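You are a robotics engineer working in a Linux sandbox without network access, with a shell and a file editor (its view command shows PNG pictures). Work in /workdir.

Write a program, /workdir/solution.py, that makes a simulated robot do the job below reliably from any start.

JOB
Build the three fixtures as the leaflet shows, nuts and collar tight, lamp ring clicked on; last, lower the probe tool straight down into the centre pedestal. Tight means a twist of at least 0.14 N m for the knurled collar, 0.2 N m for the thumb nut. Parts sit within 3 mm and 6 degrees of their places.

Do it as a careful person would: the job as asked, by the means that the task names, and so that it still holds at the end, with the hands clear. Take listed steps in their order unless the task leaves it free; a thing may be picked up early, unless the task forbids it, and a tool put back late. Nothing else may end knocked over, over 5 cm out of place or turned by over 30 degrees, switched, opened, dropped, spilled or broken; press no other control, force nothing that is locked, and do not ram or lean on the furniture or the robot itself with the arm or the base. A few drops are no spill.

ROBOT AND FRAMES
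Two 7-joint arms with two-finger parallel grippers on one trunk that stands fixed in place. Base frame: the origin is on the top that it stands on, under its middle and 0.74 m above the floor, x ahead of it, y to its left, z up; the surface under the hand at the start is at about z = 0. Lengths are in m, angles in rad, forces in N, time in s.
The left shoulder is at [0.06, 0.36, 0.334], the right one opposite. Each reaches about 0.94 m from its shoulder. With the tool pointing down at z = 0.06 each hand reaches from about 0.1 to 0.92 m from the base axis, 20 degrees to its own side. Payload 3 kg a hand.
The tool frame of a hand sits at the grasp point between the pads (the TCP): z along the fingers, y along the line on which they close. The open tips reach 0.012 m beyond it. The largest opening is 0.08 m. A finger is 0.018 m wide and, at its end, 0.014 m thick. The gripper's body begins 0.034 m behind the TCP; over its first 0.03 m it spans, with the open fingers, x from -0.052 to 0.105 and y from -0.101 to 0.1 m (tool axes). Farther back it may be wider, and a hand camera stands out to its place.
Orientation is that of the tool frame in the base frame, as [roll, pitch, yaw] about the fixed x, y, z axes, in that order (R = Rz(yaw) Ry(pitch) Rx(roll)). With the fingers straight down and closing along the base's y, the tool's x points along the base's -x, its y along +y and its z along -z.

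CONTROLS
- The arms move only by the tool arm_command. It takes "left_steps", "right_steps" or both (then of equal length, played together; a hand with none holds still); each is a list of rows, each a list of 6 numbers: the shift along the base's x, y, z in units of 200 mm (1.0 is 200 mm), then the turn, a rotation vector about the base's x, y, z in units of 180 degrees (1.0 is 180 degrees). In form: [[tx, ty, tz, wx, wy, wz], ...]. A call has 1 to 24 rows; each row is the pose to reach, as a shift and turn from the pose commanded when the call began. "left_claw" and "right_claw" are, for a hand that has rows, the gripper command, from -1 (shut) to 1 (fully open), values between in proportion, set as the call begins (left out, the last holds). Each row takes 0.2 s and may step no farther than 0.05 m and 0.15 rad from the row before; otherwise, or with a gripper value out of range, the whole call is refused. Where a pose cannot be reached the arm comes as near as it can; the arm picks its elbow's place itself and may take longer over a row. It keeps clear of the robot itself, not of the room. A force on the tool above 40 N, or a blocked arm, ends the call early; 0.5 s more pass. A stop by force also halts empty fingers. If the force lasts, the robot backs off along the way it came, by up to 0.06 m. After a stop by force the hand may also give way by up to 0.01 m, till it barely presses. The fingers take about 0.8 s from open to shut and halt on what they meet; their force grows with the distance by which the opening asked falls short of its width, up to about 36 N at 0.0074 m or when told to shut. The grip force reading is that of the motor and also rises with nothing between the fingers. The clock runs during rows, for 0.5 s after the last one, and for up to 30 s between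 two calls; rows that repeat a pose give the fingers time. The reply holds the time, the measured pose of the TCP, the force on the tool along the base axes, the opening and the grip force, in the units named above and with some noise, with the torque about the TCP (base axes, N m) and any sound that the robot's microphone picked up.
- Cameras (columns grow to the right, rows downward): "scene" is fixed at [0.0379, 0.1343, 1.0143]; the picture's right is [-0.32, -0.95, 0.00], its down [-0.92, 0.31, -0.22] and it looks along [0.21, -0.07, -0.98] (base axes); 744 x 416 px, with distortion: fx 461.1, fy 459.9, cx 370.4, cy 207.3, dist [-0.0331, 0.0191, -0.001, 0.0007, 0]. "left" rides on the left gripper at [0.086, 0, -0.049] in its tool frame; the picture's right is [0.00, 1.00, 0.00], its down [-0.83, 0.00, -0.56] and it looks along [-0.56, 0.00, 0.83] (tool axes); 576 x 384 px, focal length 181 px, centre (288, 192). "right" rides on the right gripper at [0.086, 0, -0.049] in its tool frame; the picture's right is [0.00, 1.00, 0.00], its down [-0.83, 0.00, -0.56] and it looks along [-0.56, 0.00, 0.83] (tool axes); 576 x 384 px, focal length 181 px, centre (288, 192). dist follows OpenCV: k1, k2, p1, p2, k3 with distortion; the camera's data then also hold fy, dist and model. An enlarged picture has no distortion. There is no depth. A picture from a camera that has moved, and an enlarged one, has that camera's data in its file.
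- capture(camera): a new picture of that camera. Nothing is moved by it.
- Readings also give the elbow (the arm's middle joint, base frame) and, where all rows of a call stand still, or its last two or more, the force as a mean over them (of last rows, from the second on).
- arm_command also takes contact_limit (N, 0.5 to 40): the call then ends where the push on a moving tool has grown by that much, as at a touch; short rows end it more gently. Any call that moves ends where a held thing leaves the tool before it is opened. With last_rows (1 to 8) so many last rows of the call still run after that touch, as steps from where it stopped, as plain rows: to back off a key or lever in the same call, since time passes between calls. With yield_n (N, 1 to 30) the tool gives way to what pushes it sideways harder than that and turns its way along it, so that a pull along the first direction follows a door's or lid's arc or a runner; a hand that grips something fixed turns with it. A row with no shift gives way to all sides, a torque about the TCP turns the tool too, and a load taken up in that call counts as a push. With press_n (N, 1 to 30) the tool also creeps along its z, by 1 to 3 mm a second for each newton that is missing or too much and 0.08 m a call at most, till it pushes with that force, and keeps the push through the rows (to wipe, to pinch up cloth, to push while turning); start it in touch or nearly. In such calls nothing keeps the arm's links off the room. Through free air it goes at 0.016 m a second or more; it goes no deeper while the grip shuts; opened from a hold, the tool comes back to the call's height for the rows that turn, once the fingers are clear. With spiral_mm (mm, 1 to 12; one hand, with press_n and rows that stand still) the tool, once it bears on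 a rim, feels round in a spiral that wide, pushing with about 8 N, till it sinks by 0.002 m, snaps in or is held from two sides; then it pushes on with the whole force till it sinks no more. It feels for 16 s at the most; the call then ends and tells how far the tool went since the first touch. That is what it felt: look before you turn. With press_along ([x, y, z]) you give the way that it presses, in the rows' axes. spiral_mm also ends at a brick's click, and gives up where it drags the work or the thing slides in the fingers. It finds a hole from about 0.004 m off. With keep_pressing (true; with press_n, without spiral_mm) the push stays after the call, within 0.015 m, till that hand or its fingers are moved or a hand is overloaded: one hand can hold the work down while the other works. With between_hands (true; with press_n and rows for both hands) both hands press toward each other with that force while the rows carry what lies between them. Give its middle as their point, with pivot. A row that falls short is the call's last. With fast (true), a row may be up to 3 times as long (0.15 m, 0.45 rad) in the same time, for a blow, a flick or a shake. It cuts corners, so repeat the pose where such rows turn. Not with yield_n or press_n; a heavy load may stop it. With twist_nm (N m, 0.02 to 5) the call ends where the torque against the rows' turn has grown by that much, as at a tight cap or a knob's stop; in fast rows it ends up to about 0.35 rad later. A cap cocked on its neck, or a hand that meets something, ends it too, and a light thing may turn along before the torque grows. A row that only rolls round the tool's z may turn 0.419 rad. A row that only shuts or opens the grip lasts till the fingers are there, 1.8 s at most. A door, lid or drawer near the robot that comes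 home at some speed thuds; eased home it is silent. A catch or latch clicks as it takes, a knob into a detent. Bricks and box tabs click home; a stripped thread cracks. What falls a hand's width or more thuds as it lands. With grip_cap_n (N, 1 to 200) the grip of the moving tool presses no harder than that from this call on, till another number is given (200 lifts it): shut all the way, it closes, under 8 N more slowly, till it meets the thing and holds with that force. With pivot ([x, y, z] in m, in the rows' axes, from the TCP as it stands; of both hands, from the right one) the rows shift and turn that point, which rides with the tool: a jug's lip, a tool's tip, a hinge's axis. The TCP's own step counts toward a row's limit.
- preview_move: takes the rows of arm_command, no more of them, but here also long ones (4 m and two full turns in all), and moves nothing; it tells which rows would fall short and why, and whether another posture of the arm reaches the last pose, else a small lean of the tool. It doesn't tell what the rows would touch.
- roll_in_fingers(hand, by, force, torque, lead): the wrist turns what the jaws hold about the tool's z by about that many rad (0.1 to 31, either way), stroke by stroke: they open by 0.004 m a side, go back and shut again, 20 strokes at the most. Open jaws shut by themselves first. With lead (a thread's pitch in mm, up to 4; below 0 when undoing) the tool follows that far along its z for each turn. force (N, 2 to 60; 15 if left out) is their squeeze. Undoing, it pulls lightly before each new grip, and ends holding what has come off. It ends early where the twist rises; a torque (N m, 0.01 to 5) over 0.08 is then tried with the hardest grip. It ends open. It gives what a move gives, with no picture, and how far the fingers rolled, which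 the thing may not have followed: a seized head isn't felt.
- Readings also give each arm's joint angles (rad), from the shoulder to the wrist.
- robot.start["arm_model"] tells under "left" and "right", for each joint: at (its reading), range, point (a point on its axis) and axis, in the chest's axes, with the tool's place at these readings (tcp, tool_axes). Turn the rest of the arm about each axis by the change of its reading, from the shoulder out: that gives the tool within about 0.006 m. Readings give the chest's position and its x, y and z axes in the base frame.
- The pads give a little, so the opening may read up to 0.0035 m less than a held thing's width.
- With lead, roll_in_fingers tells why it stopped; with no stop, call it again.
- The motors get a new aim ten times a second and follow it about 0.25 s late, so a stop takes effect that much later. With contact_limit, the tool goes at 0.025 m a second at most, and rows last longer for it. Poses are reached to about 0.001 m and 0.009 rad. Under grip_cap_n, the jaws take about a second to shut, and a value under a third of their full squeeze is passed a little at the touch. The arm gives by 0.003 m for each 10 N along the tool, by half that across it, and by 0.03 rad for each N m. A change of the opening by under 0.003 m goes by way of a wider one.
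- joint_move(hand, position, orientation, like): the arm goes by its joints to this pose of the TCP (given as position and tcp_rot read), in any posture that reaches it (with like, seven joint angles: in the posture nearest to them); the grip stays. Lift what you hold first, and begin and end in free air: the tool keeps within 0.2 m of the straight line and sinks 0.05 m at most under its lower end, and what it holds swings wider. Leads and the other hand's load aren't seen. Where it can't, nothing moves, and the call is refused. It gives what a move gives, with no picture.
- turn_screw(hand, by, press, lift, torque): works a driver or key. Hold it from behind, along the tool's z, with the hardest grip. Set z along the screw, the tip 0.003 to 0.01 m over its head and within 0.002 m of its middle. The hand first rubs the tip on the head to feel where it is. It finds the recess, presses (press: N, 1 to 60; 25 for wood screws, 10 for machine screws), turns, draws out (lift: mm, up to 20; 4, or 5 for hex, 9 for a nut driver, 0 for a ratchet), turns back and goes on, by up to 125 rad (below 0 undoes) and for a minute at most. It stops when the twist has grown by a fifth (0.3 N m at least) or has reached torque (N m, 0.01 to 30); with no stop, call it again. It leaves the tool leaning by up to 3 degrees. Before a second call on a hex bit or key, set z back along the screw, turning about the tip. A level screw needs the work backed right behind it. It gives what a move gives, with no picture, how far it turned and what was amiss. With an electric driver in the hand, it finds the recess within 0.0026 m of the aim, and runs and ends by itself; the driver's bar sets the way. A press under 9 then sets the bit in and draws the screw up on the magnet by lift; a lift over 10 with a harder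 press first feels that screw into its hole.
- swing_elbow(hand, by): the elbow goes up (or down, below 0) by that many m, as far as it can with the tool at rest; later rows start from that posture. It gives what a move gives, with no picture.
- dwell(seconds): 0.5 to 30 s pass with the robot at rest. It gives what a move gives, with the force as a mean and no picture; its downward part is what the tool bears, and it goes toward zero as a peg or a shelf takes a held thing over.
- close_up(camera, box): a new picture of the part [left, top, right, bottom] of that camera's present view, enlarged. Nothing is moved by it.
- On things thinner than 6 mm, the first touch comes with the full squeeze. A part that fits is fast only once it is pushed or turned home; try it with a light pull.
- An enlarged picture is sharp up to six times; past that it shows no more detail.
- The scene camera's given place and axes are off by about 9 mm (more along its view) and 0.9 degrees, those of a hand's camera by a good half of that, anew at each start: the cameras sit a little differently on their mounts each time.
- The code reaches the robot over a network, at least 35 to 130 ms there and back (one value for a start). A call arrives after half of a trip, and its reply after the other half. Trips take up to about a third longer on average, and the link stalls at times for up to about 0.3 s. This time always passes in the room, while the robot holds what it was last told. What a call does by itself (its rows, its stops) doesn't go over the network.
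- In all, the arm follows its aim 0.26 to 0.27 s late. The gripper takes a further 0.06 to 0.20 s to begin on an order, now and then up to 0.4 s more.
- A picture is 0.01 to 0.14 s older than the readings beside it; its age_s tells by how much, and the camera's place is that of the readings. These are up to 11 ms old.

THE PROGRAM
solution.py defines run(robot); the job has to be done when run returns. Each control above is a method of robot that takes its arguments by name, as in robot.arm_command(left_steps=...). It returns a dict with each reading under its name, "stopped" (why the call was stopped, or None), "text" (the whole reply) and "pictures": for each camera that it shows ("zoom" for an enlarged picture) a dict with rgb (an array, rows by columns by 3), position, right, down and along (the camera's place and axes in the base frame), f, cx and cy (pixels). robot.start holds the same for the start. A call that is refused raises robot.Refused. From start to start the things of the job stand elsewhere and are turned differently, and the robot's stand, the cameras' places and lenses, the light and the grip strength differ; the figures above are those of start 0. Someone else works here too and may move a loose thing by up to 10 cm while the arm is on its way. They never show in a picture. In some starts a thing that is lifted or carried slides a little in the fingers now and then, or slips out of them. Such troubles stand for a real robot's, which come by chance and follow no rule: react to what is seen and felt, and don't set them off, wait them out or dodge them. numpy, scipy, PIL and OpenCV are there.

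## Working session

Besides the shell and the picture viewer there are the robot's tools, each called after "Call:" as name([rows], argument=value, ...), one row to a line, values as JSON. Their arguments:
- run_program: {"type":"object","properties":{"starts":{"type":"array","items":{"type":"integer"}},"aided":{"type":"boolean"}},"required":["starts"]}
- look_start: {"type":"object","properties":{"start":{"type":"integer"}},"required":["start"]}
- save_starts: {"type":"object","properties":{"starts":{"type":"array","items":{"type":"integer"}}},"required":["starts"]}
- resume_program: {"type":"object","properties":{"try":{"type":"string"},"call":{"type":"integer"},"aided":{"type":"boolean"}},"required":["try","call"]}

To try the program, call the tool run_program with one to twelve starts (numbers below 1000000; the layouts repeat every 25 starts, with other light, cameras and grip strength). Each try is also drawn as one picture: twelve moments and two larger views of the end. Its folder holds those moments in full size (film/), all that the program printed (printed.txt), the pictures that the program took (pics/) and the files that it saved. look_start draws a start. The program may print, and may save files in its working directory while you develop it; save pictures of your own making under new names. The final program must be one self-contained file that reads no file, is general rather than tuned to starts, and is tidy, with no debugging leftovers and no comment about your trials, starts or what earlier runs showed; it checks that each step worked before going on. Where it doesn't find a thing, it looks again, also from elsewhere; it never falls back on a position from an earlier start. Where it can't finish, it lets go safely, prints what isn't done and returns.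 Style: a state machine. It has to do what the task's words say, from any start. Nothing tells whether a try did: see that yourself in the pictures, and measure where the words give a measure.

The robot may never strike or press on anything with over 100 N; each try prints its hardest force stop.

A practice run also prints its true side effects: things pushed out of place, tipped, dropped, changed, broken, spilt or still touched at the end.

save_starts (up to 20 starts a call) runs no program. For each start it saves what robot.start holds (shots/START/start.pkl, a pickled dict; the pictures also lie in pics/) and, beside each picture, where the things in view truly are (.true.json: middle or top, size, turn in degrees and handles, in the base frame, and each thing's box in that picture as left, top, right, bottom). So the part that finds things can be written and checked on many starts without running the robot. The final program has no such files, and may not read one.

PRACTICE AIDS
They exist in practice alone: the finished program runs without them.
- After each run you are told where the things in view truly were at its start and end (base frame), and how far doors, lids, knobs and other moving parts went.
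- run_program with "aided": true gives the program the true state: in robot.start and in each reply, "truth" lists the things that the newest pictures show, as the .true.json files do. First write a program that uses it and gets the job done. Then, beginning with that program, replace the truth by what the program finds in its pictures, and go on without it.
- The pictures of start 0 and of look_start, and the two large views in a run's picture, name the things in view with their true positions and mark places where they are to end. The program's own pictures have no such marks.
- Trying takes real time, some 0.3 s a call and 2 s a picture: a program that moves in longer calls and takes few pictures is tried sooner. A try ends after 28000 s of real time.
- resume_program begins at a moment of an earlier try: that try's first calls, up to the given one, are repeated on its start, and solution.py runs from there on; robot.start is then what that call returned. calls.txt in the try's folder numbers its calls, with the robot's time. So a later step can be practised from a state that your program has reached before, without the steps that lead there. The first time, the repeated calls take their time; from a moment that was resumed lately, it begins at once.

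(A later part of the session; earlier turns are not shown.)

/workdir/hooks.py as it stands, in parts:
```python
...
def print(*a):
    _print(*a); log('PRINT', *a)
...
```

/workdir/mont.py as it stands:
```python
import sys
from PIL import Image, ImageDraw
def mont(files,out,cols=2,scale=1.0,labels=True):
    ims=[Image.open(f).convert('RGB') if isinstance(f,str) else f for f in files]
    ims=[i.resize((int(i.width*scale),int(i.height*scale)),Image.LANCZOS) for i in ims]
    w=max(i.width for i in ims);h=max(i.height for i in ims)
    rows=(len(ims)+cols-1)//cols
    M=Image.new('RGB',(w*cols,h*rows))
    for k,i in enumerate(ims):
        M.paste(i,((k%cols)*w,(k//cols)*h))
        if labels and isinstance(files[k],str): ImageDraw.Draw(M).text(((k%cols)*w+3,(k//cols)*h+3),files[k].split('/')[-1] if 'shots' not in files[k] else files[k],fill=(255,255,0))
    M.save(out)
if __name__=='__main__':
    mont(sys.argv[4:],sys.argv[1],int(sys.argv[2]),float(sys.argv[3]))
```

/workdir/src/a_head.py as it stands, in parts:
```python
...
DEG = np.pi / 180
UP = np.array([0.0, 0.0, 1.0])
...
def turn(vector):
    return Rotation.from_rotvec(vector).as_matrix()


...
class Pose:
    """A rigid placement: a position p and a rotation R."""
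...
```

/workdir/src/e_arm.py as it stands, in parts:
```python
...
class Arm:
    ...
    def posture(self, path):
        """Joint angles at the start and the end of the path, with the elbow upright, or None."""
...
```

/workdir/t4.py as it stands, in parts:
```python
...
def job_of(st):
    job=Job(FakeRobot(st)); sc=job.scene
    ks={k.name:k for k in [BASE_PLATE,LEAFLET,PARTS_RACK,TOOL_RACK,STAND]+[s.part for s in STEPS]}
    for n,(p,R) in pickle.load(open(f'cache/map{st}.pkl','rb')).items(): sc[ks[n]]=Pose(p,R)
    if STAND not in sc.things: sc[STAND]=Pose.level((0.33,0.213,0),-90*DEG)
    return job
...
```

```bash
cd /workdir && d=$(ls -d runs/*_start* | tail -1); sed -E 's/ T\[[^]]*\]//' $d/log.txt | grep -vE "preview ok|claw|PRE.*every row" | cut -c1-330; ls $d/pics | grep png
```

```text
CONFIG 90 90 90 0
q [ 1.92 -1.51 -1.99  2.6  -2.45 -0.3  -2.61]
   #1 t2 l0 joint_move  -> (557.2 397.7 477.3 y-78.7 t43.9) o80.1 F[0.4, 0.7, -0.2] q[0.6,-0.7,-0.6,2.5,-0.8,0.5,-0.9] 
   #2 t4 l0 joint_move  -> (555.5 297.1 433.7 y-166.8 t69.3) o80.1 F[0.2, 0.0, -0.3] q[1.3,-1.0,-1.3,2.5,-1.6,0.1,-1.7] 
   #3 t6 l0 joint_move  -> (329.9 78.1 269.8 y90.1 t90.2) o80.1 F[0.4, -0.4, -0.4] q[1.9,-1.6,-1.9,2.6,-2.8,-0.3,-2.2] 
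None
q [ 1.68 -1.31 -1.45  2.93  1.32  0.25 -1.16]
   #5 t10 r0 joint_move  -> (511.6 -166.8 439.5 y12.9 t54.2) o79.8 F[0.2, 0.2, 0.4] q[1.0,-0.6,-0.7,2.5,0.7,0.6,-0.4] 
   #6 t12 r0 joint_move  -> (329.7 -77.2 269.8 y-0.0 t89.9) o79.8 F[-0.5, -0.5, 0.6] q[1.7,-1.3,-1.4,2.9,1.3,0.3,-1.2] 
None
  *#9 t17 l7  {'contact_limit': 5} -> (330.1 8.2 269.9 y90.1 t90.1) o25.5 F[0.0, 0.7, -0.2] q[2.1,-1.7,-1.9,2.5,-2.6,-0.1,-2.5] 
  *#11 t20 r14  {'contact_limit': 5} -> (329.6 -7.8 270.0 y-0.1 t89.9) o26.1 F[0.1, 1.1, 0.1] q[2.0,-1.3,-1.5,2.7,1.9,0.2,-1.7] 
gap (330.1 8.4 270.0 y90.2 t90.2) (329.6 -7.8 270.0 y-0.1 t89.9) (330.0 -8.0 270.0 y0.0 t90.0)
   #15 t23 l7   -> (329.5 97.3 269.6 y90.2 t90.2) o25.5 F[-0.6, 0.5, 0.7] q[1.9,-1.4,-2.0,2.6,-2.4,-0.4,-2.7] 
   #17 t25 r7   -> (330.2 -98.3 269.6 y-0.1 t89.9) o26.1 F[0.5, 0.1, 0.4] q[1.6,-1.2,-1.4,3.0,1.2,0.4,-1.1] 
CONFIG 67 90 67 0
q [ 0.37 -0.56  0.14  2.91  1.66  1.    0.88]
   #18 t27 l0 joint_move  -> (488.6 179.3 397.9 y-165.3 t75.7) o25.5 F[-0.2, 0.0, -0.1] q[1.5,-1.2,-1.5,2.7,-1.3,-0.0,-1.8] 
   #19 t29 l0 joint_move  -> (479.3 214.2 421.6 y-78.0 t55.5) o25.5 F[-0.3, 0.0, 0.6] q[1.1,-1.0,-0.9,2.8,-0.4,0.3,-0.9] 
   #20 t31 l0 joint_move  -> (393.7 162.1 360.8 y2.5 t46.6) o25.5 F[-0.6, -0.1, -0.9] q[0.7,-0.8,-0.4,2.8,0.7,0.7,-0.0] 
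   #21 t33 l0 joint_move  -> (330.2 74.3 300.9 y90.0 t67.1) o25.5 F[0.6, 0.2, 0.5] q[0.4,-0.6,0.1,2.9,1.7,1.0,0.9] 
None
q [ 0.39 -0.56  0.13  2.91  1.66  0.99 -0.69]
   #23 t36 r0 joint_move  -> (361.0 -126.0 371.8 y5.6 t81.7) o26.1 F[0.5, 0.5, 0.5] q[0.9,-0.9,-0.6,2.9,1.5,0.7,-0.9] 
   #24 t38 r0 joint_move  -> (330.3 -73.1 300.9 y0.2 t67.2) o26.1 F[-0.4, 0.4, -0.5] q[0.4,-0.6,0.1,2.9,1.7,1.0,-0.7] 
None
  *#27 t42 l7  {'contact_limit': 5} -> (329.1 8.8 272.7 y90.1 t67.0) o25.5 F[0.1, 0.3, 0.1] q[0.5,-0.3,0.3,2.8,1.9,0.9,0.7] 
  *#29 t46 r14  {'contact_limit': 5} -> (330.0 -8.6 273.6 y0.2 t67.1) o26.1 F[1.1, -0.2, -0.4] q[0.5,-0.3,0.2,2.8,1.9,0.9,-0.8] 
gap (329.1 8.9 272.9 y90.0 t67.0) (330.0 -8.6 273.6 y0.2 t67.1) (330.0 -9.2 273.9 y0.0 t67.0)
   #33 t48 l7   -> (331.2 91.2 310.5 y90.0 t67.0) o25.5 F[-0.2, -0.5, -0.5] q[0.4,-0.6,0.1,2.9,1.6,1.0,0.9] 
   #35 t50 r7   -> (330.2 -92.7 309.7 y0.2 t67.1) o26.1 F[0.3, 0.5, -0.2] q[0.4,-0.6,0.1,2.9,1.6,1.0,-0.7] 
CONFIG 45 90 45 0
q [ 0.12 -0.71  0.52  2.79  1.33  0.98  1.36]
   #36 t52 l0 joint_move  -> (330.0 58.1 327.9 y90.1 t45.0) o25.5 F[0.6, 0.5, -0.5] q[0.1,-0.7,0.5,2.8,1.3,1.0,1.4] 
None
q [ 0.12 -0.71  0.52  2.79  1.33  0.98 -0.21]
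   #38 t54 r0 joint_move  -> (330.2 -58.3 328.2 y0.1 t45.1) o26.1 F[0.7, 0.8, -0.6] q[0.1,-0.7,0.5,2.8,1.3,1.0,-0.2] 
None
  *#41 t58 l7  {'contact_limit': 5} -> (329.8 9.0 277.8 y90.1 t45.0) o25.5 F[0.5, -0.7, 0.1] q[0.1,-0.5,0.7,2.7,1.5,0.8,1.2] 
  *#43 t60 r14  {'contact_limit': 5} -> (330.4 -51.1 320.6 y0.2 t45.4) o26.1 F[0.1, -1.7, 0.0] q[0.1,-0.7,0.5,2.8,1.4,1.0,-0.2] stop row 4: TOUCH
gap (329.8 10.1 277.1 y90.1 t45.2) (330.4 -51.1 320.6 y0.2 t45.4) (330.0 -8.5 278.5 y0.0 t45.0)
   #47 t62 l7   -> (329.3 72.5 341.1 y90.1 t45.1) o25.5 F[-0.1, 0.5, 0.5] q[0.1,-0.8,0.5,2.8,1.3,1.0,1.4] 
   #49 t64 r7   -> (329.8 -71.7 341.7 y0.1 t45.2) o26.1 F[0.4, 1.1, -0.5] q[0.1,-0.8,0.5,2.8,1.3,1.0,-0.2] 
CONFIG 45 90 45 -90
q [ 0.09 -0.77  0.49  2.79  1.28  1.05  1.38]
   #50 t65 l0 joint_move  -> (329.8 70.5 340.9 y90.1 t45.0) o25.5 F[0.0, 0.8, 1.0] q[0.1,-0.8,0.5,2.8,1.3,1.0,1.4] 
None
q [ 0.09 -0.77  0.49  2.79  1.28  1.05  1.38]
   #52 t69 r0 joint_move  -> (329.8 -70.9 340.9 y-90.4 t45.2) o26.1 F[-0.5, 0.0, 0.3] q[0.1,-0.8,0.5,2.8,1.3,1.0,1.4] 
None
  *#55 t73 l7  {'contact_limit': 5} -> (329.8 20.9 291.4 y90.0 t45.0) o25.5 F[-0.2, -0.7, 0.0] q[0.1,-0.6,0.6,2.7,1.5,0.8,1.3] 
  *#57 t76 r14  {'contact_limit': 5} -> (330.1 -39.5 309.7 y-90.2 t45.3) o26.1 F[0.5, -1.2, 0.2] q[0.1,-0.6,0.6,2.8,1.4,0.9,1.3] stop row 11: TOUCH
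gap (330.0 21.6 291.3 y90.0 t45.1) (330.1 -39.5 309.7 y-90.2 t45.3) (330.0 -21.2 291.2 y-90.0 t45.0)
   #61 t78 l7   -> (329.7 84.3 355.2 y90.1 t45.1) o25.5 F[0.5, 0.2, -0.4] q[0.1,-0.8,0.4,2.8,1.2,1.1,1.4] 
   #63 t80 r7   -> (328.2 -85.4 353.6 y-90.2 t45.2) o26.1 F[-0.9, -0.3, 0.0] q[0.1,-0.8,0.4,2.8,1.2,1.1,1.4] 
000_left.png
000_right.png
000_scene.png
015_scene.png
016_right.png
037_scene.png
038_right.png
053_scene.png
054_right.png
069_scene.png
070_right.png
```

```bash
cd /workdir && python3 mont.py v/a.png 2 0.9 runs/030_start3/pics/{015_scene,016_right,037_scene,038_right}.png
```

```text
(no output)
```

View /workdir/v/a.png

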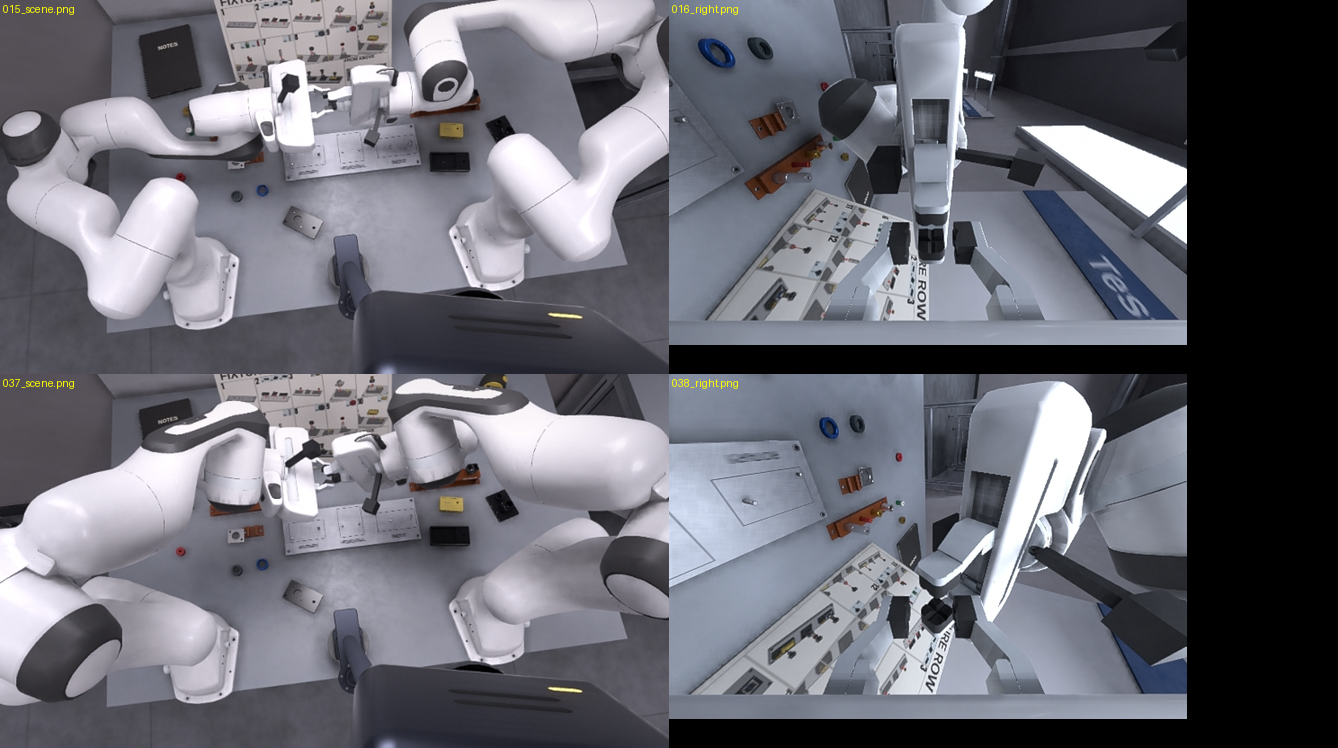

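```bash
cd /workdir && cat > t7.py <<'E'
from t4 import *
job=job_of(3); L,R=job.arms
for x,z in ((0.36,0.3),(0.42,0.32),(0.46,0.34)):
  for tilt in (45,67,90):
    for head in (0,25):
        out=''
        for roll in range(-180,180,45):
            pose=Pose((x,0,z),turn(UP*-head*DEG*-1)@turn([-tilt*DEG,0,0])@turn(UP*roll*DEG))
            r=L.posture([pose*Pose(UP*0.07),pose])
            out+=' %4d:'%roll+(' -- ' if r is None else '%.2f'%np.minimum(np.array(r)-L.chain.low,L.chain.high-np.array(r)).min())
            if r is not None and roll==0: q=r[1]
        print(x,z,tilt,head,out,q)
E
OPENBLAS_NUM_THREADS=1 python3 t7.py; sed -n '/^S92 /,/^S96 /p' runs/029_start6/log.txt | cut -c1-170
```

```text
0.36 0.3 45 0  -180:0.28 -135:0.28  -90:0.28  -45:0.28    0:0.28   45:0.28   90: --   135: --  [ 1.15 -0.36 -0.31  2.67  1.13  0.44 -0.14]
0.36 0.3 45 25  -180:0.09 -135:0.09  -90:0.09  -45:0.09    0:0.09   45:0.09   90:0.00  135:0.09 [ 1.58 -0.42 -0.62  2.83  0.59 -0.14  0.72]
0.36 0.3 67 0  -180: --  -135:0.20  -90:0.20  -45:0.20    0:0.20   45:0.20   90:0.21  135: --  [ 1.25 -0.36 -0.53  2.69  1.74  0.65 -0.8 ]
0.36 0.3 67 25  -180: --  -135: --   -90: --   -45: --     0: --    45: --    90: --   135: --  [ 1.25 -0.36 -0.53  2.69  1.74  0.65 -0.8 ]
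0.36 0.3 90 0  -180: --  -135:0.15  -90:0.17  -45:0.17    0:0.17   45:0.17   90:0.17  135: --  [ 1.17 -0.21 -0.63  2.75  2.    1.19 -1.12]
0.36 0.3 90 25  -180: --  -135: --   -90: --   -45: --     0: --    45: --    90: --   135: --  [ 1.17 -0.21 -0.63  2.75  2.    1.19 -1.12]
0.42 0.32 45 0  -180:0.33 -135:0.47  -90:0.47  -45:0.47    0:0.47   45:0.47   90:0.47  135: --  [ 0.92 -0.24 -0.22  2.51  1.08  0.6  -0.15]
0.42 0.32 45 25  -180:0.26 -135:0.26  -90:0.26  -45:0.26    0:0.26   45:0.26   90: --   135:0.05 [ 1.47 -0.32 -0.58  2.63  0.94  0.04  0.35]
0.42 0.32 67 0  -180: --  -135:0.38  -90:0.38  -45:0.38    0:0.38   45:0.38   90:0.38  135: --  [ 0.97 -0.22 -0.37  2.55  1.63  0.81 -0.69]
0.42 0.32 67 25  -180: --  -135: --   -90: --   -45: --     0: --    45: --    90: --   135: --  [ 0.97 -0.22 -0.37  2.55  1.63  0.81 -0.69]
0.42 0.32 90 0  -180: --  -135:0.27  -90:0.34  -45:0.34    0:0.34   45:0.34   90:0.34  135: --  [ 0.92 -0.1  -0.46  2.6   1.93  1.27 -1.01]
0.42 0.32 90 25  -180: --  -135: --   -90: --   -45: --     0: --    45: --    90: --   135: --  [ 0.92 -0.1  -0.46  2.6   1.93  1.27 -1.01]
0.46 0.34 45 0  -180:0.36 -135:0.60  -90:0.60  -45:0.60    0:0.60   45:0.60   90:0.52  135: --  [ 0.8  -0.18 -0.17  2.39  1.03  0.69 -0.13]
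0.46 0.34 45 25  -180:0.39 -135:0.39  -90:0.39  -45:0.39    0:0.39   45:0.39   90: --   135:0.00 [ 1.18 -0.24 -0.38  2.51  1.    0.2   0.28]
0.46 0.34 67 0  -180: --  -135:0.51  -90:0.51  -45:0.51    0:0.51   45:0.51   90:0.51  135: --  [ 0.84 -0.15 -0.3   2.44  1.56  0.88 -0.62]
0.46 0.34 67 25  -180: --  -135:0.30  -90:0.44  -45:0.44    0:0.44   45:0.44   90: --   135: --  [ 1.51 -0.29 -0.76  2.44  2.19  0.31 -0.97]
0.46 0.34 90 0  -180: --  -135:0.35  -90:0.45  -45:0.45    0:0.45   45:0.45   90:0.45  135: --  [ 0.8  -0.04 -0.38  2.49  1.89  1.3  -0.93]
0.46 0.34 90 25  -180: --  -135:0.00  -90:0.25  -45:0.25    0:0.25   45:0.25   90: --   135: --  [ 1.26 -0.22 -0.67  2.6   2.45  0.9  -1.25]
S92 #248 INSPECT steel plate real 860 
   #249 t753 l0 joint_move  -> (312.7 227.7 70.8 y-90.0 t19.7) o27.3 F[0.2, 0.8, -0.2] T[-0.05, 0.02, -0.01] q[0.6,0.0,-0.1,2.9,-0.7,0.5,-0.4] 
   #250 t754 l3   -> (312.6 227.3 70.7 y-89.9 t19.8) o27.3 F[-0.4, 0.1, -0.7] T[0.0, -0.01, 0.0] q[0.6,0.0,-0.1,2.9,-0.7,0.5,-0.4] 
   #252 t756 l0 joint_move  -> (334.9 240.5 70.3 y-29.9 t19.9) o27.3 F[-0.9, 0.7, -0.2] T[0.0, 0.01, 0.03] q[0.6,0.1,-0.1,2.8,-0.0,0.6,-0.1] 
   #253 t757 l3   -> (334.9 240.4 70.4 y-30.1 t19.9) o27.3 F[-0.9, -0.3, 0.6] T[0.03, -0.01, 0.01] q[0.6,0.1,-0.1,2.8,-0.1,0.6,-0.1] 
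  FIT35 slanted steel plate sup 0.91 n468 d=[ 1.02 -0.05  5.43] (313.7 253.1 -0.9 y91.9 t9.8)
S93 #254 PLAN steel plate real 871 
S94 #254 APPROACH steel plate real 875 right grip (0.0 0.0 12.7 y0.0 t0.0) w38 goal (309.8 81.2 23.6 y89.9 t0.0) SEAT
   #255 t768 l0 joint_move  -> (425.6 420.4 165.4 y-5.0 t10.0) o27.3 F[0.4, 0.1, 0.5] T[-0.01, 0.0, -0.01] q[-0.1,-0.1,-0.1,2.7,-0.0,0.8,-0.2] 
   #256 t770 l0 joint_move  -> (359.8 640.4 279.8 y20.0 t0.3) o27.3 F[0.2, 0.7, 0.3] T[0.0, -0.03, 0.01] q[-0.7,-0.3,-0.0,2.6,-0.0,0.9,-0.4] 
   #257 t771 l1   -> (360.0 640.0 279.6 y20.0 t0.3) o27.3 F[0.6, -0.1, -0.8] T[-0.01, -0.01, 0.04] q[-0.7,-0.3,-0.0,2.6,-0.0,0.9,-0.4] 
   #258 t777 r0 joint_move  -> (593.5 -227.4 294.5 y36.2 t5.0) o32.6 F[0.2, 0.1, 0.0] T[0.02, 0.02, -0.04] q[0.1,0.1,0.2,2.1,-0.1,1.0,-0.3] 
  *REFUSED joint_move it found no way there; nothing moved
S95 #258 PLAN steel plate real 889 
S96 #258 APPROACH steel plate real 892 right grip (0.0 0.0 13.8 y0.0 t15.0) w38 goal (190.0 50.0 0.0 y-90.1 t0.0) FETCH
```

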